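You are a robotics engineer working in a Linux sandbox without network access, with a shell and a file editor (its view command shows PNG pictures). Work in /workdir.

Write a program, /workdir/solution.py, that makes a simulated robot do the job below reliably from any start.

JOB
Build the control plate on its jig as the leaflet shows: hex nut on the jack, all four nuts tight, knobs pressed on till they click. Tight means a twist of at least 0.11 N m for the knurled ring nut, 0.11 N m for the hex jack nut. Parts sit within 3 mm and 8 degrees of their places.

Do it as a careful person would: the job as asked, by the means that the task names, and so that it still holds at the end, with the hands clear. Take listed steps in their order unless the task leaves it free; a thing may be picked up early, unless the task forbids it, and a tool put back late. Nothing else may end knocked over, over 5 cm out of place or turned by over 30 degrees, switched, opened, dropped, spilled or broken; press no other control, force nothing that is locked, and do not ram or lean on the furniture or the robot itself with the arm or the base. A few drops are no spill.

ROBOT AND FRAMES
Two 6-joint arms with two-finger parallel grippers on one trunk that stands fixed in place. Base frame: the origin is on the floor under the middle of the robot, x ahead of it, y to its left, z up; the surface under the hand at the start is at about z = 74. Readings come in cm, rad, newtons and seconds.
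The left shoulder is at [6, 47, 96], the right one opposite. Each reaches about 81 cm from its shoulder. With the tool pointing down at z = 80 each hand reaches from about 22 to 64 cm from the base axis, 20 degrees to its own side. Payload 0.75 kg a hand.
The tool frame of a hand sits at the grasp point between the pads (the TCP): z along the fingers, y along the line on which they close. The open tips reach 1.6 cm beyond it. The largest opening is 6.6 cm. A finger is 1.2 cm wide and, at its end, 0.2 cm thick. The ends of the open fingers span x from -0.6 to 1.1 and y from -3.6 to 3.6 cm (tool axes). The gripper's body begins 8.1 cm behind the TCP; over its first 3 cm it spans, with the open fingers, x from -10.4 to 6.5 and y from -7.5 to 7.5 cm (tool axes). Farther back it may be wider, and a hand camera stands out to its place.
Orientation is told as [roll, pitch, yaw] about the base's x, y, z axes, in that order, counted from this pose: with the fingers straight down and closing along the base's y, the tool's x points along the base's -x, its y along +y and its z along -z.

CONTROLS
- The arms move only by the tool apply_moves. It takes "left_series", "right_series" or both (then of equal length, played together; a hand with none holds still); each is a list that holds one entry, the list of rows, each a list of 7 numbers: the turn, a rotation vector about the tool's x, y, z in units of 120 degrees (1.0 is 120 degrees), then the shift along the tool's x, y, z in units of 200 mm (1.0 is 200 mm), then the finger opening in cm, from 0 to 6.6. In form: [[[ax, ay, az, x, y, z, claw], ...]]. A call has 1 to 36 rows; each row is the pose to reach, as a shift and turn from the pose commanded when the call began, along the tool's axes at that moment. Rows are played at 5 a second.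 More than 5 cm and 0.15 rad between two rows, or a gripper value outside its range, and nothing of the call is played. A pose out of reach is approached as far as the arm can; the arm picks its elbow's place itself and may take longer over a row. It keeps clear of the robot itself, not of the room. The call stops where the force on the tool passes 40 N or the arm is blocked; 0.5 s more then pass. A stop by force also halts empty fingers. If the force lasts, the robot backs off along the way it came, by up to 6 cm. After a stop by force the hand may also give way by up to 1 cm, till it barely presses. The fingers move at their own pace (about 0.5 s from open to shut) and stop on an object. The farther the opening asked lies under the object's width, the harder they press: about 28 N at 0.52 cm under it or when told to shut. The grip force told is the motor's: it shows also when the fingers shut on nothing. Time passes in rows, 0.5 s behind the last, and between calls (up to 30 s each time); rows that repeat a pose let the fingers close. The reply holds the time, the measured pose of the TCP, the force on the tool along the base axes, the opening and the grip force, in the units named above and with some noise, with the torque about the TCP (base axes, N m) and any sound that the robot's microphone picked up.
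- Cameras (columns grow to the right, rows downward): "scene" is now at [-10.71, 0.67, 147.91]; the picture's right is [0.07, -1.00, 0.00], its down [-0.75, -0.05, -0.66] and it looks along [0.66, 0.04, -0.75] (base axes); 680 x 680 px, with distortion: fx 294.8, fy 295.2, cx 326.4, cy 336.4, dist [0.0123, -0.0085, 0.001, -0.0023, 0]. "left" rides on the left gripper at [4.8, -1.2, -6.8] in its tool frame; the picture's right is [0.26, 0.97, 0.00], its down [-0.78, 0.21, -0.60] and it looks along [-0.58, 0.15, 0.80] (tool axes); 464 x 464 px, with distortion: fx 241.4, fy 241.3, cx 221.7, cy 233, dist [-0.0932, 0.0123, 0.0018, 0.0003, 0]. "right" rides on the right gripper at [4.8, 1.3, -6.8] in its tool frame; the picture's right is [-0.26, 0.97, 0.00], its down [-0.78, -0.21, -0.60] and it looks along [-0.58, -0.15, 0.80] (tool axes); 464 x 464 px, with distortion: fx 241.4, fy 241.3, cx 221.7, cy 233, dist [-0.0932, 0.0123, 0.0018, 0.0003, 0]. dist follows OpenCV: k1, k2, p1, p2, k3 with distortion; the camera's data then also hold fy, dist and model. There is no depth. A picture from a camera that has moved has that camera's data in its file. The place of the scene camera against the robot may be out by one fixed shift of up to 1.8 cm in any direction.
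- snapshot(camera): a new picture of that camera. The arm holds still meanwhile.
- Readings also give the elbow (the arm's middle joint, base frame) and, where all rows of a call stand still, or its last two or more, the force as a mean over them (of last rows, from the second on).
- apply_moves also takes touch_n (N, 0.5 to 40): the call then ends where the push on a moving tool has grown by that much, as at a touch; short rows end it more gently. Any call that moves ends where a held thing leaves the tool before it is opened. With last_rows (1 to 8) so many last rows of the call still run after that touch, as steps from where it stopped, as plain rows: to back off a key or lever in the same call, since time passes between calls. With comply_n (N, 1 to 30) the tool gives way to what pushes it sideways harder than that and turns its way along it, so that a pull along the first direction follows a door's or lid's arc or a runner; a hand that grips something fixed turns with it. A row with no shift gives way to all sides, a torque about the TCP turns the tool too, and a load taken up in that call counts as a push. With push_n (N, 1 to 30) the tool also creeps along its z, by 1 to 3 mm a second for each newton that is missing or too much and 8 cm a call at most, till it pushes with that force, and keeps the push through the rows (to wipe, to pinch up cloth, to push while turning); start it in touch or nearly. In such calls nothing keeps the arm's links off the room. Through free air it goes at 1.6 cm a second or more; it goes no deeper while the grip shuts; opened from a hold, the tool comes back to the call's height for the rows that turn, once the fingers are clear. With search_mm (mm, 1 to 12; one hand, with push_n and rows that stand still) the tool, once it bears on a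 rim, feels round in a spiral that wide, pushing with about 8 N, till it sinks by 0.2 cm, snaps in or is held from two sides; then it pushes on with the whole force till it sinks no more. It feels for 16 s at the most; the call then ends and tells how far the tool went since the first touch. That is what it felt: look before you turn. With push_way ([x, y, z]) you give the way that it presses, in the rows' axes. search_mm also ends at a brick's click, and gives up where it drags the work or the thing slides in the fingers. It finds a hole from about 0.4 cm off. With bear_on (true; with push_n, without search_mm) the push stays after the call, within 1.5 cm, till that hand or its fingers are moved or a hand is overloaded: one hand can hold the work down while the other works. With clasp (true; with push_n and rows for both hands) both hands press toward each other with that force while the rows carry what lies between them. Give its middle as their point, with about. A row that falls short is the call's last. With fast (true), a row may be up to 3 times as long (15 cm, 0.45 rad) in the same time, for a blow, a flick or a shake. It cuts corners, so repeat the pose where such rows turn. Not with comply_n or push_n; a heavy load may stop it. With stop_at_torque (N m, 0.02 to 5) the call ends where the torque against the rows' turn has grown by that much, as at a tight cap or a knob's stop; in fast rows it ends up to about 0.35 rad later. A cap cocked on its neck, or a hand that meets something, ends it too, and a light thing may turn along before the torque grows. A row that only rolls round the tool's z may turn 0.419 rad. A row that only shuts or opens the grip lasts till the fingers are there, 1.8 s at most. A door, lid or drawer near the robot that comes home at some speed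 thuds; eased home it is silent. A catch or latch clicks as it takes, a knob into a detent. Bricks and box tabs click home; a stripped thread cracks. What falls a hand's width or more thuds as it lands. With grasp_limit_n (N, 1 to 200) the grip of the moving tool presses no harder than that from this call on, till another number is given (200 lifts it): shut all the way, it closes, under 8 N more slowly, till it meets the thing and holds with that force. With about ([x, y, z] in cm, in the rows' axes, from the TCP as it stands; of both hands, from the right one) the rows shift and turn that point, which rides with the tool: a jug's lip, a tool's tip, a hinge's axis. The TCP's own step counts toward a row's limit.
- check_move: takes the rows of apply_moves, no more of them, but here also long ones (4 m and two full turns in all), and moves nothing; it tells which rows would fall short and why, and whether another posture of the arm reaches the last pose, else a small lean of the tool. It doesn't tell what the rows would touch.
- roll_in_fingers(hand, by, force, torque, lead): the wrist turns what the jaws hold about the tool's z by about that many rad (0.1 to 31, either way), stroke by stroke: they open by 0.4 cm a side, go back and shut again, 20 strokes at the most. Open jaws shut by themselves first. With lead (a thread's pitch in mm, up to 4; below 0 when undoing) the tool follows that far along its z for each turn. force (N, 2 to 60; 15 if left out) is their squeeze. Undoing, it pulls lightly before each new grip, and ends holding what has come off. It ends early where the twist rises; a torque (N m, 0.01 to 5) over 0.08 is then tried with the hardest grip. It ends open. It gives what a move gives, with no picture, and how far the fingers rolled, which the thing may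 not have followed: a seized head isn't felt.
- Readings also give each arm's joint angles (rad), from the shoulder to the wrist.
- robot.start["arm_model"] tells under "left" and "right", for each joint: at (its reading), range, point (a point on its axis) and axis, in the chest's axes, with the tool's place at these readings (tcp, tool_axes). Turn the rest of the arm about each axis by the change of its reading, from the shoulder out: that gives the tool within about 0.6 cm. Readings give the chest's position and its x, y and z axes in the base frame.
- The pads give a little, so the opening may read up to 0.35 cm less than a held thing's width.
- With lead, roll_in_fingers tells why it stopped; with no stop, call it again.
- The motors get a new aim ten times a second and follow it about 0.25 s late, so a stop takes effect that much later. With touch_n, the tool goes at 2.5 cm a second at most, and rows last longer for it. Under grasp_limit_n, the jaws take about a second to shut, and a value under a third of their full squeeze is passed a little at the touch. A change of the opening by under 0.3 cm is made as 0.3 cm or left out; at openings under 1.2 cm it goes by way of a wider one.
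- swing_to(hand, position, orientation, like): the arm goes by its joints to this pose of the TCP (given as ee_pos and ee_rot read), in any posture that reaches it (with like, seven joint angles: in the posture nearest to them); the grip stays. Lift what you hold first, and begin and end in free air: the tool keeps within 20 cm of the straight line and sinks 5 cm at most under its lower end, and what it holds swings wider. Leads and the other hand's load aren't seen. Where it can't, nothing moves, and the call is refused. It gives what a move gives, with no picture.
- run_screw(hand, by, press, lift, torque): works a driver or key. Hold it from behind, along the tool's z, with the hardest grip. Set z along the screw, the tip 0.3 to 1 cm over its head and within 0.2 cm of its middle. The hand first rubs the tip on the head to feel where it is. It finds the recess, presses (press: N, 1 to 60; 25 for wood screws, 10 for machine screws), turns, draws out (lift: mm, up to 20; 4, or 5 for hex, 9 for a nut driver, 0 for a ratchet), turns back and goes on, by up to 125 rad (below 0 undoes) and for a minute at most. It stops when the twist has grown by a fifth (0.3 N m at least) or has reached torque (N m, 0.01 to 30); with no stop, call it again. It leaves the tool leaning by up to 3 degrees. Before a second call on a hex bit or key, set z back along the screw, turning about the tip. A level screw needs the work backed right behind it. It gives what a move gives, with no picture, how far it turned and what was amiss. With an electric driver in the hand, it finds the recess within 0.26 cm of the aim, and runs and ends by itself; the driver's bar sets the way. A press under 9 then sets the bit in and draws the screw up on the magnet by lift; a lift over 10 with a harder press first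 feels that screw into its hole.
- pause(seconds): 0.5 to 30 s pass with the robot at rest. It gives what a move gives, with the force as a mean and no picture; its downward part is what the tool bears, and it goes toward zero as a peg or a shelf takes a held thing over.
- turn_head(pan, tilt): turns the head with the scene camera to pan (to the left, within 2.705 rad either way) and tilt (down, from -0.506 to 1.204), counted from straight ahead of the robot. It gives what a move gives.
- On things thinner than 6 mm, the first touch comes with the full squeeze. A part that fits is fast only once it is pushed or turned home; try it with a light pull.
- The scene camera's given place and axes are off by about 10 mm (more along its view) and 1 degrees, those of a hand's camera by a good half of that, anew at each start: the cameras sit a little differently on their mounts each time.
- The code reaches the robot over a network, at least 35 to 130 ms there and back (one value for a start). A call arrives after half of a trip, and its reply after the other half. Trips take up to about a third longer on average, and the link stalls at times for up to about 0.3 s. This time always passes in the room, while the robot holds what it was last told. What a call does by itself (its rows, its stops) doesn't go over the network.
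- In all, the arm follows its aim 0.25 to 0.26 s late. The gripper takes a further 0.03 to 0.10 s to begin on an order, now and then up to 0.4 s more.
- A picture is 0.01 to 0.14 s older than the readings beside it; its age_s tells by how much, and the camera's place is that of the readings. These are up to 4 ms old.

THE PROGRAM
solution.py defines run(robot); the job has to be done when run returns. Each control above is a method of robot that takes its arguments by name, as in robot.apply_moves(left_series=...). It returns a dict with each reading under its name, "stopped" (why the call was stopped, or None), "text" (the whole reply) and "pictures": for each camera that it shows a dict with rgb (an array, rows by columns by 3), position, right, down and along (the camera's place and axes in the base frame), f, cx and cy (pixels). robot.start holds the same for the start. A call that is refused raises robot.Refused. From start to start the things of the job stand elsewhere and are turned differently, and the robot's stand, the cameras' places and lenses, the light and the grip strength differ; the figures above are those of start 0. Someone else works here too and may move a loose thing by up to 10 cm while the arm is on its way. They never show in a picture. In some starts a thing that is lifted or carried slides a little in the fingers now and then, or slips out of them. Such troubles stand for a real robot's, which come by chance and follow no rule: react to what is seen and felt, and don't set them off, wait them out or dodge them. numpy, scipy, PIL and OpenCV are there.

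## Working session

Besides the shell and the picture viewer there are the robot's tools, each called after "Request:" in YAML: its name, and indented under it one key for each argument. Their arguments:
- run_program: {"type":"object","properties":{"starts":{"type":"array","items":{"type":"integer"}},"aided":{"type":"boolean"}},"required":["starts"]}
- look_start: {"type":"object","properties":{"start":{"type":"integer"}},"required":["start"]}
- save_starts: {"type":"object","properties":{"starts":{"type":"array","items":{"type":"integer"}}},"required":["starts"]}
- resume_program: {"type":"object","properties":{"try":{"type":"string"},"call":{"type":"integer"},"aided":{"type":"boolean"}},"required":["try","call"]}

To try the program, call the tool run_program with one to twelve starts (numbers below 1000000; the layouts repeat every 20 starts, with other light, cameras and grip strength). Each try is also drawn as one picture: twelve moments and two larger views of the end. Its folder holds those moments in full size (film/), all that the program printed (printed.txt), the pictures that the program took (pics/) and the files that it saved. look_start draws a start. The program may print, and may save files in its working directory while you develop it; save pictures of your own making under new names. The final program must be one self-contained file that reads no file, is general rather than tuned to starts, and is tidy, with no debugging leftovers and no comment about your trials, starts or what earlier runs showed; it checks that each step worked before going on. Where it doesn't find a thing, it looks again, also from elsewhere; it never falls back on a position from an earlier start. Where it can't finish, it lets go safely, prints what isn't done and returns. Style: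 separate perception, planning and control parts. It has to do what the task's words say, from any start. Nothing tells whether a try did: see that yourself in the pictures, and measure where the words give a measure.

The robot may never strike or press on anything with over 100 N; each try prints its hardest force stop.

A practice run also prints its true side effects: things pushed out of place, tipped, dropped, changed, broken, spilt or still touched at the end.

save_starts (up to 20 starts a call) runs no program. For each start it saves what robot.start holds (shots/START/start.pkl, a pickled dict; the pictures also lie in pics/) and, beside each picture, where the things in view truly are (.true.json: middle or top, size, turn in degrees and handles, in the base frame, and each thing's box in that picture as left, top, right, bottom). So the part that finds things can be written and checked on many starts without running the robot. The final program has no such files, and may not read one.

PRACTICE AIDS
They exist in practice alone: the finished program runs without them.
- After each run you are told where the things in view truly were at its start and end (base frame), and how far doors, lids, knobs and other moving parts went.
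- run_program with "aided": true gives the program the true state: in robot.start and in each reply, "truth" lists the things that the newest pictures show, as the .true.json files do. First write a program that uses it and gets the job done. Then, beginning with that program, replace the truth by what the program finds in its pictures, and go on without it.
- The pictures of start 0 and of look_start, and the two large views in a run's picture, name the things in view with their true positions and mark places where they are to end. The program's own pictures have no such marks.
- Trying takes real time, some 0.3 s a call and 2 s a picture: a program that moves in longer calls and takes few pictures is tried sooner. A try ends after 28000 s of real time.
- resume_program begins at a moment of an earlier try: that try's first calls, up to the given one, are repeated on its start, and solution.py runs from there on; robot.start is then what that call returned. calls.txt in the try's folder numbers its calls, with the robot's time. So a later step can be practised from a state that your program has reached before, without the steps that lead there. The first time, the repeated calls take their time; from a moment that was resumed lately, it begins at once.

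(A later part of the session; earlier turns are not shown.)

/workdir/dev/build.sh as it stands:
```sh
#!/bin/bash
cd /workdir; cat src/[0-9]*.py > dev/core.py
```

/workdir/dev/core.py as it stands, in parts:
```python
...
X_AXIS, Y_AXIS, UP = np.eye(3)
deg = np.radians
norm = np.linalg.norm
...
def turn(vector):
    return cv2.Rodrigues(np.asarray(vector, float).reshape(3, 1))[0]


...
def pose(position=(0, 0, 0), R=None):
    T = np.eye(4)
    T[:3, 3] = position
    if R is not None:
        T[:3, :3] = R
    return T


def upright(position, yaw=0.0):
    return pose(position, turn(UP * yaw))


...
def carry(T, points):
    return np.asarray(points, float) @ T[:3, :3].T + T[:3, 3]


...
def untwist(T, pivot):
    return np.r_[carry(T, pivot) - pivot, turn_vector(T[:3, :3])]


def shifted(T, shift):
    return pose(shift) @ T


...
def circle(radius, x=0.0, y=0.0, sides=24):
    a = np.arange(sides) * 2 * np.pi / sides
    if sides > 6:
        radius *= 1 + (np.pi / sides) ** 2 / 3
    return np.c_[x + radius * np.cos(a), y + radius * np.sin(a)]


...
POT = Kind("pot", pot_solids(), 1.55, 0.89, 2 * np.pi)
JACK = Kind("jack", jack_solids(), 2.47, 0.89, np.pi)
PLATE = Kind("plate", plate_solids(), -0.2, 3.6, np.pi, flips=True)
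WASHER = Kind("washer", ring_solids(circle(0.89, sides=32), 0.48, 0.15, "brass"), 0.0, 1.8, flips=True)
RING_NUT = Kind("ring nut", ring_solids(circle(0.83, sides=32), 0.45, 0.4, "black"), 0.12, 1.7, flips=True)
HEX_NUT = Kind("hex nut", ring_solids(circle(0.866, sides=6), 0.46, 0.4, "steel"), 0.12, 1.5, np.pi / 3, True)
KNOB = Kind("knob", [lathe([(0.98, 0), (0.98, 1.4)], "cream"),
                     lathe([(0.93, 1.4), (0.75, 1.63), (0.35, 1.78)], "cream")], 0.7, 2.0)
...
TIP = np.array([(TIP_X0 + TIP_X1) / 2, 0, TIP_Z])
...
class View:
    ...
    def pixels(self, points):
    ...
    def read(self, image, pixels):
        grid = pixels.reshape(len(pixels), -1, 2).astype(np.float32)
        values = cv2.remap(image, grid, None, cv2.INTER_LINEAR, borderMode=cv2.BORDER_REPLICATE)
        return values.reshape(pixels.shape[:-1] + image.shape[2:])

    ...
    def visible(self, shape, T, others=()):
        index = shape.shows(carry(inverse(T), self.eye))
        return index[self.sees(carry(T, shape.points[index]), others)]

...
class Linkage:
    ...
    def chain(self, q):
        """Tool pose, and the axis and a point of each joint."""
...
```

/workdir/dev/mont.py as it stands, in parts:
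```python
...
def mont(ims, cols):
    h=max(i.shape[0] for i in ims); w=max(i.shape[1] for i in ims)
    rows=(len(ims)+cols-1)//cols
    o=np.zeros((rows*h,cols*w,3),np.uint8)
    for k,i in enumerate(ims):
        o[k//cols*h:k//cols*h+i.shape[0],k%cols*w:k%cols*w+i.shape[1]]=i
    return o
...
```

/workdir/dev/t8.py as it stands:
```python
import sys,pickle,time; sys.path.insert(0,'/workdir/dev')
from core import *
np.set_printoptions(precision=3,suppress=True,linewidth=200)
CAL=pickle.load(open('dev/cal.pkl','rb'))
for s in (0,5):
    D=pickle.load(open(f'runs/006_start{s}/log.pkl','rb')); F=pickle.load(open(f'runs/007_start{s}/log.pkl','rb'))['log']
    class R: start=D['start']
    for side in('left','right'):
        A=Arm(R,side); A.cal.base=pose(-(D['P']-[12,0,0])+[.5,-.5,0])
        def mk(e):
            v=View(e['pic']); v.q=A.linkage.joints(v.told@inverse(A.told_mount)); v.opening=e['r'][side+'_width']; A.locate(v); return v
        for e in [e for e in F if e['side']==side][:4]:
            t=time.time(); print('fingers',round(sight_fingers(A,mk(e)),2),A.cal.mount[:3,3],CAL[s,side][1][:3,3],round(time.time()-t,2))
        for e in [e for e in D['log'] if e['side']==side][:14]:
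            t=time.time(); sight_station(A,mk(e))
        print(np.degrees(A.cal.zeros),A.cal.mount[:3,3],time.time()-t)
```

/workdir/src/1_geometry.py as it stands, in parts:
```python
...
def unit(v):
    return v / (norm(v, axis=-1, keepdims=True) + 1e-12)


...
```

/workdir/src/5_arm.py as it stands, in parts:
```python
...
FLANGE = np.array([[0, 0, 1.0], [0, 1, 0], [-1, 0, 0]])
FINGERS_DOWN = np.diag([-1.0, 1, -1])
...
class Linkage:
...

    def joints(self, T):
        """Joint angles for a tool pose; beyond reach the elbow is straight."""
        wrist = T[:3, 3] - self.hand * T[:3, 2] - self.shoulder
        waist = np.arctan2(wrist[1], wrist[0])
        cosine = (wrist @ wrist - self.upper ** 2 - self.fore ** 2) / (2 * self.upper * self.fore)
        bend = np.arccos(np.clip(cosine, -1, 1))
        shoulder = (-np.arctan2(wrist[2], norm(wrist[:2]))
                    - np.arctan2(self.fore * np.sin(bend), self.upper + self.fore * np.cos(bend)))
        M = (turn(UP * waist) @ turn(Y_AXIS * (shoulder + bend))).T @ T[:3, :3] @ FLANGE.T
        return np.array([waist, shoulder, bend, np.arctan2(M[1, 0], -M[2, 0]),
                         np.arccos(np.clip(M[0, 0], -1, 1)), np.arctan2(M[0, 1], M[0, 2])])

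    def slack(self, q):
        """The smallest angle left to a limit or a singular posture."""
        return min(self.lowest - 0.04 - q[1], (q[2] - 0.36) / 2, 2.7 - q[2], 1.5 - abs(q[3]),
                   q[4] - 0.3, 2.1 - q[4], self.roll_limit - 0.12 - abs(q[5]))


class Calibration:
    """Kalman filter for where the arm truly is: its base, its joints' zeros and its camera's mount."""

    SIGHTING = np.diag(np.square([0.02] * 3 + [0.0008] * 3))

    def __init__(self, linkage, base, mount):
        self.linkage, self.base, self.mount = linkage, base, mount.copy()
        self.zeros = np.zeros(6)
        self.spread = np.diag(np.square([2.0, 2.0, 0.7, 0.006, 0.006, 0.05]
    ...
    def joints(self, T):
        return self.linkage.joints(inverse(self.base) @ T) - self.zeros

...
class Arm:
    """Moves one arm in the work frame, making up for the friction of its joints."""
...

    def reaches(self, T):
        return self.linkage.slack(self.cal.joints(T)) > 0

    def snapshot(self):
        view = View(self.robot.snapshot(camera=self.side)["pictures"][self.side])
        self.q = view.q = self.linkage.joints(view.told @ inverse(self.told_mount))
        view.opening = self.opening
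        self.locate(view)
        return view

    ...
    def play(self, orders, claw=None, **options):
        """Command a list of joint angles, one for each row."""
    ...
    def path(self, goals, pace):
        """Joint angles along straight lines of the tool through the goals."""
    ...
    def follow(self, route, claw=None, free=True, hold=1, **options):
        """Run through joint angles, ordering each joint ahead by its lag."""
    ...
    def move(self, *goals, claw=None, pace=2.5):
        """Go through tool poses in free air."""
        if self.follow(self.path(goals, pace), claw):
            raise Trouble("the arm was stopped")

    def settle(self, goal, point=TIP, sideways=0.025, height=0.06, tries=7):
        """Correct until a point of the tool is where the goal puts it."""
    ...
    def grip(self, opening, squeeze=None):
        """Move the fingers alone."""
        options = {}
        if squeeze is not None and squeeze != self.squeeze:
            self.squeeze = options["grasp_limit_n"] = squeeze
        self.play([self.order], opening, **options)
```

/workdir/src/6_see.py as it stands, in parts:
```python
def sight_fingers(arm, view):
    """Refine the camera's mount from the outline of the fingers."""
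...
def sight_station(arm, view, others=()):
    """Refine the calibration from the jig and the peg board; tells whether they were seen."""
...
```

View /workdir/v/m.png

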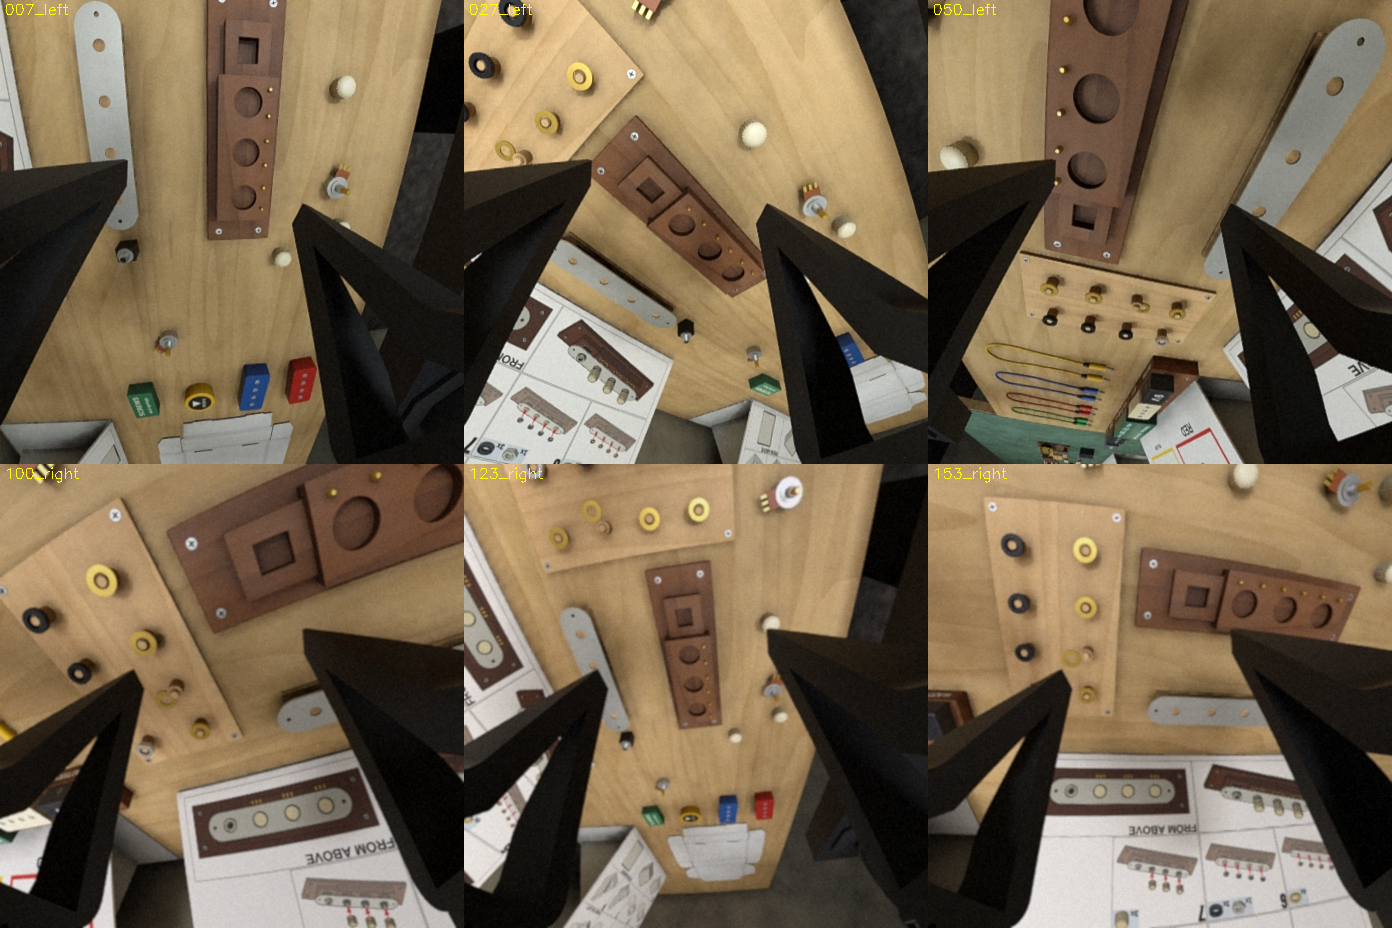

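```bash
cd /workdir; python3 - <<'E'
import re
s=open('src/5_arm.py').read()
old=s[s.index('    def joints(self, T):\n        """Joint angles for a tool pose'):s.index('class Calibration')]
new='''    def joints(self, T):
        """Joint angles for a tool pose or a stack of them; beyond reach the elbow is straight."""
        wrist = T[..., :3, 3] - self.hand * T[..., :3, 2] - self.shoulder
        waist = np.arctan2(wrist[..., 1], wrist[..., 0])
        cosine = ((wrist * wrist).sum(-1) - self.upper ** 2 - self.fore ** 2) / (2 * self.upper * self.fore)
        bend = np.arccos(np.clip(cosine, -1, 1))
        shoulder = (-np.arctan2(wrist[..., 2], norm(wrist[..., :2], axis=-1))
                    - np.arctan2(self.fore * np.sin(bend), self.upper + self.fore * np.cos(bend)))
        forearm = Rotation.from_euler("ZY", np.stack([waist, shoulder + bend], -1)).as_matrix()
        M = forearm.swapaxes(-1, -2) @ T[..., :3, :3] @ FLANGE.T
        return np.stack([waist, shoulder, bend, np.arctan2(M[..., 1, 0], -M[..., 2, 0]),
                         np.arccos(np.clip(M[..., 0, 0], -1, 1)), np.arctan2(M[..., 0, 1], M[..., 0, 2])], -1)

    def slack(self, q):
        """The smallest angle left to a limit or a singular posture."""
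        _, shoulder, bend, forearm, pitch, roll = q.T
        return np.min([self.lowest - 0.04 - shoulder, (bend - 0.36) / 2, 2.7 - bend, 1.5 - abs(forearm),
                       pitch - 0.3, 2.1 - pitch, self.roll_limit - 0.12 - abs(roll)], axis=0)


'''
s=s.replace(old,new)
s=s.replace('''    def reaches(self, T):
        return self.linkage.slack(self.cal.joints(T)) > 0
''','''    def slack(self, T):
        return self.linkage.slack(self.cal.joints(T))
''')
open('src/5_arm.py','w').write(s)
s=open('src/6_see.py').read()
s=re.sub(r"    print\('   station'.*\n","    note('station', arm.side, blur, fit.score, fit.amount, untwist(fit.T, pivot))\n",s)
open('src/6_see.py','w').write(s)
E
cat > src/0_dev.py <<'E'
def note(*a):
    import numpy as np
    def f(x):
        if isinstance(x,np.ndarray): return np.array2string(x,precision=3,suppress_small=True,max_line_width=250)
        if isinstance(x,(float,np.floating)): return f'{x:.3f}'
        return str(x)
    line=' '.join([f'[{CALLS[0]}]']+[f(x) for x in a])
    if LOG[0] is None: print(line)
    else: LOG[0].write(line+'\n'); LOG[0].flush()
CALLS=[0]; LOG=[None]
E
cat > dev/harness.py <<'E'
import pickle, os, time, glob
import numpy as np
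import core
from core import *
class Counted:
    """counts calls, keeps truth"""
    def __init__(s,robot): s.r=robot; s.start=robot.start; s.Refused=robot.Refused; s.truth=robot.start.get('truth'); s.last=None
    def __getattr__(s,n):
        if n.startswith('__') or n=='r': raise AttributeError(n)
        f=getattr(s.r,n)
        def g(**k):
            core.CALLS[0]+=1
            r=f(**k)
            if 'truth' in r: s.truth=r['truth']
            s.last=r
            return r
        return g
    def __reduce__(s): return (int,())
def begin(robot):
    core.LOG[0]=open('log.txt','w')
    return Counted(robot)
def save(name,state):
    pickle.dump((core.CALLS[0],state),open(f'ck_{name}.pkl','wb')); note('CHECKPOINT',name); print('ck',name,core.CALLS[0])
def load(path):
    n,state=pickle.load(open(path,'rb')); core.CALLS[0]=n
    return state
def truth_parts(truth,origin):
    out=[]
    for t in truth:
        c=np.array(t['centre'])-origin; yaw=deg(t['yaw']+90)
        k={'control pot':POT,'jack socket':JACK,'bare control plate':PLATE,'brass washer':WASHER,'knurled ring nut':RING_NUT,'hex jack nut':HEX_NUT,'cream dome knob':KNOB}.get(t['name'])
        if k is None: continue
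        c[2]-=k.height/2
        if k is POT: c[:2]+=0.65*np.array([np.cos(yaw),np.sin(yaw)])
        if k in (POT,JACK,KNOB) and c[2]<0.3: c[2]=0
        out.append((k,upright(c,yaw)))
    return out
def overlay(view,items,scale=2,centre=None,half=None):
    im=cv2.resize(view.rgb[...,::-1],None,fx=scale,fy=scale,interpolation=cv2.INTER_CUBIC)
    for shape,T,col in items:
        idx=view.visible(shape,T)
        if len(idx)==0: continue
        for p in view.pixels(carry(T,shape.points[idx])):
            cv2.circle(im,tuple(np.round(((p+.5)*scale-.5)*16).astype(int)),12,col,-1,cv2.LINE_AA,4)
    if centre is not None:
        c=(view.pixels(np.array(centre,float))*scale).astype(int); h=int(half*scale)
        im=cv2.copyMakeBorder(im,h,h,h,h,0); c=np.clip(c,0,464*scale); im=im[c[1]:c[1]+2*h,c[0]:c[0]+2*h]
    return im
E
cat > dev/e5.py <<'E'
from harness import *
def aim(tip,yaw=0,lean=0,tilt=0):
    R=turn(UP*yaw)@turn(X_AXIS*tilt)@turn(Y_AXIS*lean)@FINGERS_DOWN
    return pose(np.array(tip,float)-R@TIP,R)
def run(robot):
    robot=begin(robot)
    origin=np.array([t['centre'] for t in robot.truth if 'plate' in t['name']][0])-[12,0,0]; origin[2]=74
    arms={s:Arm(robot,s) for s in('left','right')}
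    for s,A in arms.items(): A.cal.base=pose(-origin)
    L,A=arms['left'],arms['right']
    L.move(aim(np.array([26,34,100])-origin,deg(-30)))
    for w in(6.6,3.5,1.5):
        A.grip(w); v=A.snapshot(); note('fingers',sight_fingers(A,v),A.cal.mount[:3,3]); 
    A.grip(5)
    for tip,yaw,lean in [((0,-4,14),0,-10),((0,-4,9),60,-10),((0,-6,8),120,0),((0,-6,8),-60,0),((2,0,7),0,-25),((4,-14,7),30,10),((0,4,7),45,-10),((0,-4,7),45,0)]:
        A.move(aim(tip,deg(yaw),deg(lean))); v=A.snapshot(); sight_fingers(A,v); sight_station(A,v)
    note('zeros',np.degrees(A.cal.zeros))
    save('cal',(arms,origin))
    rng=np.random.default_rng(0)
    for k in range(8):
        tip=np.array([rng.uniform(-8,-5),rng.uniform(-10,6),5]); yaw=rng.uniform(-.5,1.5)
        G=aim(tip,yaw)
        A.move(shifted(G,UP*2)); 
        note('--- far',(carry(A.tool,TIP)-tip-UP*2)*10,A.lag*1e3)
        for i in range(6):
            A.move(G,pace=0.6); note('miss mm',(carry(A.tool,TIP)-tip)*10,'dq',(A.q-A.cal.joints(G))*1e3,'ord',(A.q-A.order)*1e3)
        for i in range(1,4):
            A.move(shifted(G,-UP*.3*i),pace=0.3); note('down mm',(carry(A.tool,TIP)-tip+UP*.3*i)*10,'dq',(A.q-A.cal.joints(shifted(G,-UP*.3*i)))*1e3,'ord',(A.q-A.order)*1e3)
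    # press the bench with shut fingers
    G=aim((6,-2,1),deg(60)); A.move(shifted(G,UP*5),claw=0); A.move(G); A.settle(G)
    q0=None
    for i in range(1,26):
        g=shifted(G,-UP*(.25*i if i<8 else 2+(i-8)*.5)); q=A.cal.joints(g)
        if q0 is None: A.follow([q]); q0=q; o0=A.order.copy()
        else:
            st=A.play([o0+q-q0]*3)
            if st: note('STOP',st,A.reply['text']); break
        note('press',carry(g,TIP)[2],carry(A.tool,TIP),'F',A.force,'M',A.moment,'ord',(A.q-A.order)*1e3)
        if A.force[2]>30: break
    v=A.snapshot(); sight_station(A,v)
    A.move(shifted(G,UP*6))
E
cat > solution.py <<'E'
import sys; sys.path.insert(0,'/workdir/dev')
from e5 import run
E
bash dev/build.sh; OMP_NUM_THREADS=1 python3 dev/t8.py | tail -8
```

```text
[0] station right 0.387 0.710 898.684 [ 0.022  0.034  0.032 -0.001  0.001 -0.001]
[0] station right 0.342 0.734 1105.573 [-0.002 -0.059 -0.005 -0.001 -0.001  0.001]
[0] station right 0.379 0.725 881.860 [ 0.016 -0.016  0.005 -0.001 -0.003 -0.001]
[0] station right 0.264 0.728 870.975 [ 0.016 -0.008 -0.022 -0.001 -0.    -0.   ]
[0] station right 0.536 0.776 777.947 [-0.007  0.036 -0.022 -0.001  0.    -0.001]
[0] station right 0.366 0.777 944.510 [-0.005 -0.022 -0.026 -0.     0.001 -0.   ]
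[0] station right 0.397 0.707 922.462 [-0.026  0.001 -0.006  0.    -0.002  0.001]
[ 1.032 -0.082  0.656 -1.716 -2.779 -0.146] [ 5.523  1.627 -7.008] 0.04850029945373535
```

Request:
run_program:
  starts: [15]
  aided: true

```text
start 15: the program ran to its end; ended at 166 s after 127 calls; force stops 1, the hardest at 40 N; side effects: none; picture: runs/008_start15/film.png
truly, at the start (base frame, cm): control pot middle [32.2, 4.2, 75.6], turned -60.0 degrees; control pot middle [28.6, -13.4, 75.6], turned -144.0 degrees; control pot middle [34.3, -6.5, 75.6], turned 109.0 degrees; jack socket middle [34.2, 20.1, 75.5], turned 22.0 degrees; bare control plate middle [52.0, -10.0, 75.8], turned -90.0 degrees; brass washer middle [37.4, -25.9, 75.7], turned 90.0 degrees; brass washer middle [41.8, -25.9, 75.7], turned 90.0 degrees; brass washer middle [46.2, -25.9, 75.7], turned 90.0 degrees; brass washer middle [50.6, -25.9, 75.7], turned 90.0 degrees; knurled ring nut middle [37.4, -31.5, 75.8], turned 90.0 degrees; knurled ring nut middle [41.8, -31.5, 75.8], turned 90.0 degrees; knurled ring nut middle [46.2, -31.5, 75.8], turned 90.0 degrees; hex jack nut middle [50.6, -31.5, 75.8], turned 90.0 degrees; cream dome knob middle [31.4, -0.3, 74.9], turned -91.0 degrees; cream dome knob middle [39.6, 9.7, 74.9], turned -68.0 degrees; cream dome knob middle [25.0, 5.8, 74.9], turned -26.0 degrees
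truly, at the end (base frame, cm): control pot middle [32.2, 4.2, 75.6], turned -60.0 degrees; control pot middle [28.6, -13.4, 75.6], turned -144.0 degrees; control pot middle [34.3, -6.5, 75.6], turned 109.0 degrees; jack socket middle [34.2, 20.1, 75.5], turned 22.0 degrees; bare control plate middle [52.0, -10.0, 75.8], turned -90.0 degrees; brass washer middle [37.4, -25.9, 75.7], turned 90.0 degrees; brass washer middle [41.8, -25.9, 75.7], turned 90.0 degrees; brass washer middle [46.2, -25.9, 75.7], turned 90.0 degrees; brass washer middle [50.6, -25.9, 75.7], turned 90.0 degrees; knurled ring nut middle [37.4, -31.5, 75.8], turned 90.0 degrees; knurled ring nut middle [41.8, -31.5, 75.8], turned 90.0 degrees; knurled ring nut middle [46.2, -31.5, 75.8], turned 90.0 degrees; hex jack nut middle [50.6, -31.5, 75.8], turned 90.0 degrees; cream dome knob middle [31.4, -0.3, 74.9], turned -91.0 degrees; cream dome knob middle [39.6, 9.7, 74.9], turned -68.0 degrees; cream dome knob middle [25.0, 5.8, 74.9], turned -26.0 degrees
ck cal 25
```

```bash
cd /workdir; cat runs/008_start15/log.txt | cut -c1-200 | awk 'NR<55 || NR>91'; head -5 runs/008_start15/calls.txt | cut -c1-200
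```

```text
[3] fingers 0.976 [ 5.45   1.392 -7.31 ]
[5] fingers 0.958 [ 5.452  1.4   -7.308]
[7] fingers 0.924 [ 5.454  1.407 -7.303]
[10] station right 39.084 0.763 1006.084 [ 0.072  0.351 -0.007  0.009 -0.009  0.006]
[12] station right 2.129 0.802 546.015 [ 0.03  -0.169  0.01  -0.002  0.002  0.002]
[14] station right 1.074 0.777 522.637 [ 0.149  0.025  0.048 -0.006 -0.004 -0.001]
[17] station right 0.920 0.706 593.225 [-0.241  0.214 -0.028  0.005 -0.002 -0.   ]
[19] station right 1.750 0.721 638.611 [ 0.011 -0.114 -0.015 -0.005 -0.003 -0.002]
[21] station right 1.182 0.673 668.062 [-0.162 -0.198 -0.055  0.006 -0.001 -0.001]
[23] station right 0.954 0.821 460.812 [ 0.036 -0.048  0.015  0.001 -0.001  0.   ]
[25] station right 0.505 0.758 620.204 [-0.009 -0.045  0.001  0.003  0.001  0.001]
[25] zeros [-1.624  0.093 -0.296  0.463  1.111 -0.159]
[25] CHECKPOINT cal
[26] --- far [1.417 1.517 1.958] [[-3.431 -2.658 -6.58  -3.68  -5.989 -1.305]
 [-0.135 29.312  2.181 -5.26   3.772  1.53 ]]
[27] miss mm [1.142 1.388 2.112] dq [ 1.451 -2.254 -5.121 -3.243  3.166  4.914] ord [  1.131  -4.912 -11.701  -6.922   6.938   3.61 ]
[28] miss mm [-0.155 -0.227  0.211] dq [ 1.37  -2.916  4.368 -3.743 -4.706  5.254] ord [  2.247  -7.378  -6.309 -10.017   1.599   6.784]
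[29] miss mm [-0.489 -1.333 -0.341] dq [-2.024 -0.791  2.981  1.947  1.104 -1.82 ] ord [-0.051 -7.585  5.161 -7.321 -4.885  3.913]
[30] miss mm [0.696 0.127 0.026] dq [ 0.534  1.763 -3.382 -4.005  2.472  4.573] ord [-2.897 -5.664  1.183 -9.265  5.012  7.2  ]
[31] miss mm [0.739 0.141 0.447] dq [-2.661 -0.232 -1.485  4.021  0.246 -3.846] ord [-2.307 29.08  -8.667 -3.69   4.764  0.43 ]
[32] miss mm [ 0.54  -0.059  0.246] dq [-2.625 -0.513 -0.096  4.014 -0.861 -3.801] ord [-5.629 28.799 -8.466 -4.45   3.656  2.484]
[33] down mm [-0.568  0.432  0.304] dq [ 3.105 -2.519  3.261 -3.567 -4.091 -4.065] ord [-1.999 -8.536 -5.187 -8.82   0.623 -0.82 ]
[34] down mm [-0.315 -0.086 -0.484] dq [ 1.527  0.973  0.314 -2.837 -0.172 -0.035] ord [-0.247 -7.059  2.173 -7.332  1.269 -0.042]
[35] down mm [ 0.162  0.297 -0.48 ] dq [-0.478  1.908 -1.408  1.696 -0.346  1.979] ord [-1.031 -5.346 -7.246 -5.068  0.958  1.982]
[36] --- far [-0.4   -1.788 -1.49 ] [[-3.84  -4.419 -6.965 -5.407 -3.451 -0.035]
 [-0.935 29.312  4.355 -7.96   1.027  6.153]]
[37] miss mm [-0.04  -0.913  0.14 ] dq [-1.351 -1.606  2.503  0.92   0.536  4.417] ord [-5.191 -6.026 -4.462 -7.04   1.563 10.569]
[38] miss mm [-0.513  0.308 -1.035] dq [ 1.45   5.037 -5.373 -0.426  5.49  -4.103] ord [-3.47  -0.667 -1.018 -7.65   6.946  5.583]
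[39] miss mm [ 0.301 -0.084 -1.973] dq [ 2.169  3.973  0.311 -7.413 -4.089  6.551] ord [  1.234  33.285  -4.651 -12.82    1.759   6.516]
[40] miss mm [-0.796 -0.582 -0.645] dq [ 1.662  0.819  1.068 -2.44   1.76   4.244] ord [  2.462  33.31   -3.895 -13.777  -1.691  10.648]
[41] miss mm [-0.568 -0.952 -0.336] dq [-0.895  0.479  0.49   2.144  3.906 -0.83 ] ord [  1.234  33.625   0.547 -11.145   6.483   8.969]
[42] miss mm [-0.418 -0.138 -0.053] dq [ 0.34   0.575 -0.845  0.647  2.61  -0.762] ord [-3.42  34.104 -0.396 -6.577  8.312  4.443]
[43] down mm [0.815 1.981 1.568] dq [ 1.283 -2.256 -1.997 -1.263 -4.479 -0.604] ord [-2.488 -3.93  -6.711 -7.969  3.31   3.991]
[44] down mm [-0.44  -0.248 -1.082] dq [ 1.88   0.848  2.714 -3.715 -3.394  4.362] ord [  3.293  -2.631  -3.597 -15.289   0.812   8.474]
[45] down mm [-0.154 -1.509 -0.644] dq [-4.389  1.341  0.083  7.83   5.026 -6.421] ord [-1.471 -1.46   0.532 -6.716  6.517  2.713]
[46] --- far [-1.767 -1.423 -1.625] [[-3.76  -1.728 -4.14  -8.282 -0.806 -0.399]
 [ 0.604 34.739  4.231 -6.956  5.512  3.998]]
[47] miss mm [1.335 1.681 2.454] dq [-0.156 -1.873 -6.195 -0.142  2.295 -1.169] ord [  0.448  -3.601 -10.335  -6.903   7.807  -1.568]
[48] miss mm [0.325 0.083 0.257] dq [-0.53  -2.733  4.093  0.183 -6.185  0.354] ord [ 0.074 -5.96  -5.003 -6.577  1.163 -0.98 ]
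[49] miss mm [-0.118 -0.17  -0.715] dq [ 0.119  0.48   1.91  -0.415 -2.732  4.34 ] ord [-3.642 -4.933  6.141 -7.176 -3.538  3.006]
[50] miss mm [-0.098  0.889  1.289] dq [ 1.795 -0.433 -4.266 -1.375  4.668 -0.518] ord [-1.965 34.306  1.493 -9.657  1.676  3.479]
[51] miss mm [-0.642  0.364  0.088] dq [ 0.812 -1.047  1.631  1.778 -1.632  5.803] ord [ 1.416 -6.076 -4.19  -7.603  0.768  4.469]
[52] miss mm [ 0.042 -0.337 -0.407] dq [-1.381 -0.074  1.755  2.254 -1.812  3.354] ord [-0.127 -5.941  4.101 -4.702 -1.069  6.937]
[53] down mm [0.758 0.073 0.265] dq [ 0.534  0.19  -1.44  -4.489  0.033 -1.947] ord [-3.226 -5.736  2.397 -9.641  1.127  4.319]
[54] down mm [0.497 0.407 1.076] dq [-0.209 -0.47  -3.393 -0.28   3.449 -4.019] ord [-0.061 -6.245 -7.909 -8.239  4.57  -0.711]
[55] down mm [-0.164 -0.317  0.24 ] dq [-0.135 -4.395  7.402  0.047 -7.828  0.976] ord [  0.004 -10.545   0.171  -7.921  -3.948   1.07 ]
[56] --- far [0.01  1.361 1.905] [[-3.76  -9.666 -1.309 -8.183  1.88   3.213]
 [ 1.743 33.576  0.157 -8.744 -2.383  4.709]]
[57] miss mm [ 0.4   -0.222  0.009] dq [-1.281  4.422 -8.418  0.965 10.558 -2.943] ord [ 0.463 -5.244 -9.727 -7.218  8.176  1.765]
[58] miss mm [-1.336 -0.047 -1.21 ] dq [ 3.071  3.053 -1.139 -2.453  3.317  3.196] ord [ -0.689  36.63   -9.183 -11.197   8.934   6.409]
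[59] miss mm [0.365 0.062 0.552] dq [ 0.756 -2.746  3.055 -3.41  -4.283  1.334] ord [  1.474  33.273  -5.9   -11.593   3.988   3.688]
[60] miss mm [-0.465 -0.874 -0.4  ] dq [-0.786  0.094  1.394  1.352  2.118 -0.607] ord [ 0.537 -6.034  1.551 -9.558  3.999  2.814]
[61] miss mm [-0.576 -0.321 -0.595] dq [-0.926  0.465  1.47   3.941 -0.046 -0.067] ord [-2.229 -5.663  2.742 -6.765  4.798  5.704]
[62] miss mm [ 0.616  0.394 -0.133] dq [-0.59  -0.042  0.592  0.117 -4.156 -1.804] ord [-2.634 33.78   3.04  -7.436  0.688  3.966]
 [ -1.141  31.313   5.271  -7.831   6.277   4.764]]
[97] miss mm [-0.96  -0.872 -1.639] dq [-0.105  4.214 -1.126  1.952  4.54  -2.869] ord [ -4.752  -1.854 -11.371  -5.879  10.817   2.252]
[98] miss mm [ 0.264 -0.416 -2.102] dq [-0.141  3.517  1.916 -2.196 -5.34  -0.411] ord [-4.788 34.83  -9.23  -8.465  4.569  2.414]
[99] miss mm [-0.1    0.609  0.784] dq [ 2.019 -1.959  0.461 -2.83  -1.34   2.07 ] ord [ -2.628  32.168   5.732 -10.248  -4.4     4.567]
[100] miss mm [-0.127  0.588  1.6  ] dq [ 1.873 -2.408 -1.971 -2.367  3.508  1.61 ] ord [  0.732  -5.105   3.669 -12.049  -0.625   6.375]
[101] miss mm [ 0.023 -0.1    0.012] dq [-0.34   0.227 -0.464  0.497  0.967 -2.246] ord [  0.018  -4.396 -10.077 -11.078   6.604   3.807]
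[102] miss mm [ 0.523 -0.795 -0.59 ] dq [-2.092  0.575  1.321  0.517 -1.179 -3.993] ord [-1.734 -4.049 -8.663 -7.509  5.232  0.16 ]
[103] down mm [ 0.698 -0.766  0.006] dq [-3.29  -0.416  0.766  2.954  0.02  -6.596] ord [-8.021 -4.858 -7.755 -4.659  5.488 -5.638]
[104] down mm [-1.409  0.333 -0.702] dq [ 4.665  0.8    1.392 -4.585 -0.719  4.899] ord [-2.698 -3.974 -8.592 -9.835  4.765  0.58 ]
[105] down mm [-0.52  -1.359 -0.072] dq [-0.372 -0.11   0.613 -1.103  5.561  5.787] ord [ -0.286  -4.244  -8.109 -12.28   10.47   10.042]
[115] press 0.750 [ 6.005 -2.068  0.784] F [-7.2 -7.9  1.7] M [ 0.12 -0.1  -0.02] ord [-1.932 -3.752  0.672 -1.932  5.009 -0.11 ]
[116] press 0.500 [ 6.012 -2.084  0.527] F [-7.1 -6.   2.4] M [-0.04  0.11 -0.04] ord [-1.71  -0.952 -4.635 -3.398 11.307  0.799]
[117] press 0.250 [ 6.002 -2.064  0.256] F [-7.5 -7.7  2.4] M [-0.08  0.18  0.01] ord [-1.298 -0.383 -5.027 -3.41  11.132  1.227]
[118] press -0.000 [ 6.109 -1.968  0.192] F [-4.  -3.6  2.7] M [-0.09  0.15 -0.01] ord [-1.277 -3.671 -5.509 -3.392  8.577  1.284]
[119] press -0.250 [ 6.094 -1.998  0.053] F [-6.6 -6.1  7. ] M [-0.07  0.14 -0.06] ord [-2.037 -5.014 -7.005 -1.927 13.948 -0.222]
[120] press -0.500 [ 6.107 -2.     0.043] F [-8.4 -7.8 10.7] M [-0.07  0.14 -0.03] ord [-1.446 -9.817 -6.371 -4.12  17.481  1.455]
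[121] press -0.750 [ 6.107 -2.     0.043] F [-10.2  -9.4  13.9] M [-0.21  0.22 -0.05] ord [ -1.439 -14.673  -6.021  -4.115  21.987   1.453]
[122] press -1.000 [ 6.117 -2.     0.033] F [-11.2  -9.9  16.8] M [-0.21  0.22 -0.05] ord [ -1.556 -19.121  -6.118  -4.109  26.531   1.326]
[123] press -1.500 [ 6.127 -1.99   0.023] F [-15.1 -14.4  23.1] M [-0.38  0.36 -0.05] ord [ -1.527 -28.355  -6.     -4.1    35.647   1.337]
[124] press -2.000 [ 6.137 -1.99   0.023] F [-20.5 -17.   29.1] M [-0.49  0.49 -0.04] ord [ -1.638 -38.161  -5.086  -4.089  44.539   1.208]
[125] STOP stopped in row 2 (right hand): the force on the tool passed its limit at 40 N (the readings are from after the stop); the commanded pose is now the measured one time_s: 164.0
left_ee_pos: [25.74, 34.11, 102.06]
left_ee_rot: [-0.012, -0.021, -0.52]
left_force: [-0.1, -0.5, 0.5]
left_moment: [0.0, 0.03, -0.03]
left_width: 6.6
left_grasp_force: 0.0
left_joint angles: [0.571, -0.414, 0.0, 2.114, 0.01, 1.421, 0.047]
left_elbow: [0.41, 50.59, 125.9]
right_ee_pos: [46.23, -11.46, 75.62]
right_ee_rot: [-0.005, -0.012, 1.047]
right_force: [-2.1, -1.9, 0.8]
right_moment: [-0.04, 0.05, 0.01]
right_width: 0.0
right_grasp_force: 0.0
right_joint angles: [0.724, 0.897, 0.0, 1.178, -0.002, 1.056, -0.325]
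right_elbow: [26.41, -29.0, 110.1]
right joints allow a turn about the tool's z of: [3.316, -2.618]
chest position: [-0.02, -0.01, 96.0]
chest axes: [[1.0, 0.0001, 0.0], [-0.0001, 1.0, 0.0], [0.0, 0.0, 1.0]]
head pan, tilt: [0.073, 1.082]
stops so far: 1, the hardest at 40 N
stopped in row 2 (right hand): the force on the tool passed its limit at 40 N (the readings are from after the stop); the commanded pose is now the measured one
[126] station right 1.559 0.743 157.162 [0.038 0.001 0.019 0.002 0.    0.001]
1 3.0 s apply_moves
2 3.9 s apply_moves
3 4.0 s snapshot
4 5.4 s apply_moves
5 5.5 s snapshot
```

```bash
cd /workdir; cat > dev/e6.py <<'E'
from harness import *
from e5 import aim
def run(robot):
    robot=begin(robot)
    arms,origin=load('/workdir/runs/008_start15/ck_cal.pkl')
    for a in arms.values(): a.robot=robot
    A=arms['right']; note(list(robot.start.keys()))
    A.move(aim((0,2,7),deg(45))); A.move(aim((0,2,5),deg(45)))
    o0=A.order.copy(); log=[]
    def rec(tag): log.append(dict(tag=tag,o=A.order.copy(),q=A.q.copy(),F=A.force,M=A.moment,ja=A.reply['right_joint angles'],t=A.reply['time_s']))
    rec('0')
    step=np.array([1.5,-4,2,1.5,2,1.5])*1e-3
    for k in list(range(1,15))+list(range(13,-6,-1))+list(range(-4,12)):
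        A.play([o0+k*step]*2); rec('tri')
    rng=np.random.default_rng(1)
    mid=o0+3*step
    for k in range(40):
        A.play([mid+rng.choice([-1,1],6)*rng.uniform(.6,1.2,6)*np.array([8,30,16,10,14,10])*1e-3]*2); rec('jump')
    for k in range(25):
        o=mid+rng.choice([-1,1],6)*rng.uniform(.6,1.2,6)*np.array([8,30,16,10,14,10])*1e-3; a=A.order.copy()
        A.play([a+(o-a)*s for s in (.2,.4,.6,.8,.9,1,1)]); rec('ramp')
    for k in range(4):
        A.play([A.order]*8); rec('still')
    pickle.dump((log,A.linkage),open('log.pkl','wb'))
E
sed -i 's/e5/e6/' solution.py
```

```text
(no output)
```

Request:
resume_program:
  try: "008_start15"
  call: 25
  aided: true

```text
start 15: the program ran to its end; ended at 191 s after 120 calls; force stops 0; side effects: none; picture: runs/009_start15/film.png
truly, at the start (base frame, cm): control pot middle [32.2, 4.2, 75.6], turned -60.0 degrees; control pot middle [28.6, -13.4, 75.6], turned -144.0 degrees; control pot middle [34.3, -6.5, 75.6], turned 109.0 degrees; jack socket middle [34.2, 20.1, 75.5], turned 22.0 degrees; bare control plate middle [52.0, -10.0, 75.8], turned -90.0 degrees; brass washer middle [37.4, -25.9, 75.7], turned 90.0 degrees; brass washer middle [41.8, -25.9, 75.7], turned 90.0 degrees; brass washer middle [46.2, -25.9, 75.7], turned 90.0 degrees; brass washer middle [50.6, -25.9, 75.7], turned 90.0 degrees; knurled ring nut middle [37.4, -31.5, 75.8], turned 90.0 degrees; knurled ring nut middle [41.8, -31.5, 75.8], turned 90.0 degrees; knurled ring nut middle [46.2, -31.5, 75.8], turned 90.0 degrees; hex jack nut middle [50.6, -31.5, 75.8], turned 90.0 degrees; cream dome knob middle [31.4, -0.3, 74.9], turned -91.0 degrees; cream dome knob middle [39.6, 9.7, 74.9],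 turned -68.0 degrees; cream dome knob middle [25.0, 5.8, 74.9], turned -26.0 degrees
truly, at the end (base frame, cm): control pot middle [32.2, 4.2, 75.6], turned -60.0 degrees; control pot middle [28.6, -13.4, 75.6], turned -144.0 degrees; control pot middle [34.3, -6.5, 75.6], turned 109.0 degrees; jack socket middle [34.2, 20.1, 75.5], turned 22.0 degrees; bare control plate middle [52.0, -10.0, 75.8], turned -90.0 degrees; brass washer middle [37.4, -25.9, 75.7], turned 90.0 degrees; brass washer middle [41.8, -25.9, 75.7], turned 90.0 degrees; brass washer middle [46.2, -25.9, 75.7], turned 90.0 degrees; brass washer middle [50.6, -25.9, 75.7], turned 90.0 degrees; knurled ring nut middle [37.4, -31.5, 75.8], turned 90.0 degrees; knurled ring nut middle [41.8, -31.5, 75.8], turned 90.0 degrees; knurled ring nut middle [46.2, -31.5, 75.8], turned 90.0 degrees; hex jack nut middle [50.6, -31.5, 75.8], turned 90.0 degrees; cream dome knob middle [31.4, -0.3, 74.9], turned -91.0 degrees; cream dome knob middle [39.6, 9.7, 74.9], turned -68.0 degrees; cream dome knob middle [25.0, 5.8, 74.9], turned -26.0 degrees
```

```bash
cd /workdir; head -c 900 runs/009_start15/log.txt; cat > dev/plot.py <<'E'
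import cv2,numpy as np
COLS=[(255,0,0),(0,140,0),(0,0,255),(200,0,200),(0,160,200),(0,0,0)]
def plot(series,title='',w=440,h=330,lines=True):
    im=np.full((h,w,3),255,np.uint8)
    X=np.concatenate([np.asarray(s[0],float) for s in series]);Y=np.concatenate([np.asarray(s[1],float) for s in series])
    x0,x1,y0,y1=X.min(),X.max()+1e-9,Y.min(),Y.max()+1e-9
    f=lambda x,y:(int(40+(x-x0)/(x1-x0)*(w-50)),int(h-25-(y-y0)/(y1-y0)*(h-45)))
    for t in np.linspace(0,1,5):
        x=x0+t*(x1-x0);y=y0+t*(y1-y0)
        cv2.line(im,f(x,y0),f(x,y1),(225,225,225));cv2.line(im,f(x0,y),f(x1,y),(225,225,225))
        cv2.putText(im,f'{x:.3g}',(f(x,y0)[0]-15,h-8),0,.35,(0,0,0));cv2.putText(im,f'{y:.3g}',(1,f(x0,y)[1]+3),0,.35,(0,0,0))
    for k,s in enumerate(series):
        P=[f(x,y) for x,y in zip(s[0],s[1])]
        for p in P: cv2.circle(im,p,2,COLS[k%6],-1)
        if (s[2] if len(s)>2 else lines):
            for a,b in zip(P,P[1:]): cv2.line(im,a,b,COLS[k%6],1,cv2.LINE_AA)
    cv2.putText(im,title,(45,13),0,.45,(0,0,0)); return im
E
cat > dev/t9.py <<'E'
import sys,pickle; sys.path.insert(0,'/workdir/dev')
from core import *
from plot import plot; from mont import mont
np.set_printoptions(precision=2,suppress=True,linewidth=200)
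log,K=pickle.load(open('runs/009_start15/log.pkl','rb'))
O=np.array([e['o'] for e in log]);Q=np.array([e['q'] for e in log]);tag=np.array([e['tag'] for e in log])
o0=O[0].copy();ims=[]
for j in range(6):
    ims.append(plot([((O[tag==t,j]-o0[j])*1e3,(Q[tag==t,j]-o0[j])*1e3,t=='tri') for t in('tri','jump','ramp')],f'j{j}'))
tau=[]
for e in log:
    T,ax,pt=K.chain(e['q']); tau.append((np.cross(ax,(T[:3,3]-pt)/100)@e['F']+ax@e['M']))
tau=np.array(tau)
for j in range(6):
    d=(Q[:,j]-O[:,j]); c=np.polyfit(d,tau[:,j],1); print(j,c,np.std(np.polyval(c,d)-tau[:,j])/abs(c[0])*1e3,'zero at',-c[1]/c[0]*1e3)
    ims.append(plot([(d[tag==t]*1e3,tau[tag==t,j],False) for t in('tri','jump','ramp')],f'tau{j}'))
cv2.imwrite('v/m.png',mont(ims,3))
print((Q[-6:]-o0)*1e3); print(np.diff([e['t'] for e in log])[[3,60,100,118]])
E
OMP_NUM_THREADS=1 python3 dev/t9.py
```

```text
[25] ['stopped', 'text', 'time_s', 'left_ee_pos', 'left_ee_rot', 'left_force', 'left_moment', 'left_width', 'left_grasp_force', 'left_joint angles', 'left_elbow', 'right_ee_pos', 'right_ee_rot', 'right_force', 'right_moment', 'right_width', 'right_grasp_force', 'right_joint angles', 'right_elbow', 'chest position', 'chest axes', 'head pan, tilt', 'taken', 'truth', 'pictures', 'arm_model']
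0 [32.49  0.04] 8.488205820503598 zero at -1.2764895227983828
1 [20.84 -0.04] 39.47617656969082 zero at 2.0804505875606747
2 [246.8    1.02] 5.357061481869393 zero at -4.125678061275018
3 [11.65  0.07] 8.700704808713361 zero at -5.731918776170938
4 [69.08 -0.3 ] 20.12920997387268 zero at 4.274265898358775
5 [ 4.02 -0.01] 7.607364080990111 zero at 2.8691070337282403
[[  8.06  17.99  15.31 -12.09 -13.06  -1.09]
 [  8.29  18.53   4.25 -12.7   11.78  11.  ]
 [  8.28  18.07   3.97 -12.89  10.52  11.11]
 [  8.23  18.66   2.08 -12.88  11.83  11.03]
 [  8.46  19.63   0.18 -12.87  12.75  11.24]
 [  8.5   18.59   1.8  -13.08  10.18  11.42]]Traceback (most recent call last):
  File "/workdir/dev/t9.py", line 18, in <module>
    print((Q[-6:]-o0)*1e3); print(np.diff([e['t'] for e in log])[[3,60,100,118]])
                                  ~~~~~~~~~~~~~~~~~~~~~~~~~~~~~~^^^^^^^^^^^^^^^^
IndexError: index 118 is out of bounds for axis 0 with size 118
```

View /workdir/v/m.png

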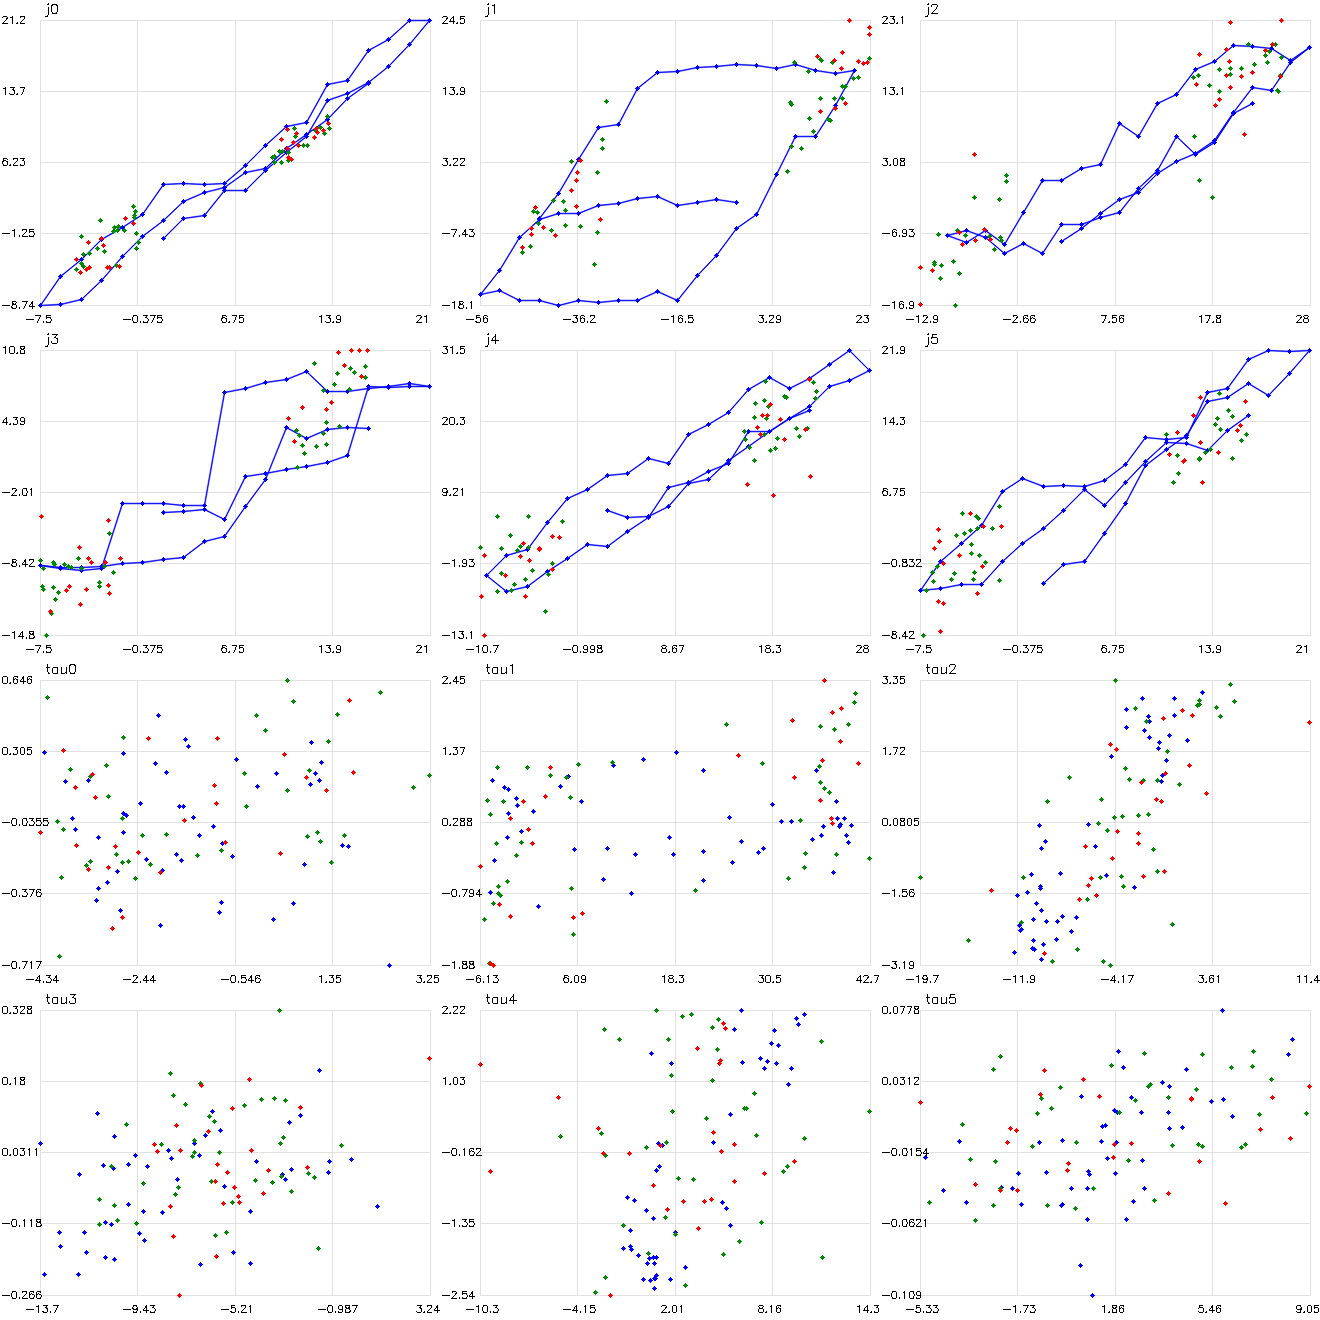

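```bash
cd /workdir; cat > dev/e7.py <<'E'
from harness import *
from e5 import aim
LAG=np.array([[-2, -4, -9, -8, 0, -1], [1, 36, 1, -4, 7, 5]]) * 1e-3
def orders(A,poses,q):
    out=[];h=np.zeros(6)
    for T in poses:
        n=A.cal.joints(T); h=np.where(abs(n-q)>1e-4,np.sign(n-q),h); q=n
        out.append(n-np.where(h>0,LAG[0],np.where(h<0,LAG[1],LAG.mean(0))))
    return out
def run(robot):
    robot=begin(robot)
    arms,origin=load('/workdir/runs/008_start15/ck_cal.pkl')
    for a in arms.values(): a.robot=robot
    A=arms['right']
    rng=np.random.default_rng(0); res={}
    for k in range(7):
        tip=np.array([rng.uniform(-8,8),rng.uniform(-10,6),5]); yaw=rng.uniform(-.5,1.5)
        G=aim(tip,yaw)
        A.move(shifted(G,UP*2))
        r=unit(np.r_[(tip+origin-[6,-47,0])[:2],0]); t=np.cross(UP,r)
        for mode,(lift,side,n) in enumerate([(1.0,0.0,3),(1.0,0.4,3),(0.6,0.3,2)]):
            off=np.zeros(3); E=[]
            for i in range(5):
                far=UP*lift+t*side
                P=[shifted(G,off+far*s) for s in [1,1]+list(np.linspace(1,0,n+1)[1:])]
                o=orders(A,P,A.cal.joints(shifted(G,off)))
                A.play(o+o[-1:]); e=carry(A.tool,TIP)-tip; E.append(e*10); off-=e*(1 if i==0 else .7)
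            o0=A.order.copy(); q0=A.cal.joints(G)
            for i in (1,2):
                A.play([o0+A.cal.joints(shifted(G,-UP*(.3*i-d)))-q0 for d in(.15,0,0)]); E.append((carry(A.tool,TIP)-tip+UP*.3*i)*10)
            res.setdefault(mode,[]).append(E)
    for m,E in res.items():
        E=np.array(E); note(m,'lat rms',np.sqrt((E[...,:2]**2).sum(-1).mean(0)),'z',np.sqrt((E[...,2]**2).mean(0)))
E
sed -i 's/e6/e7/' solution.py
```

```text
(no output)
```

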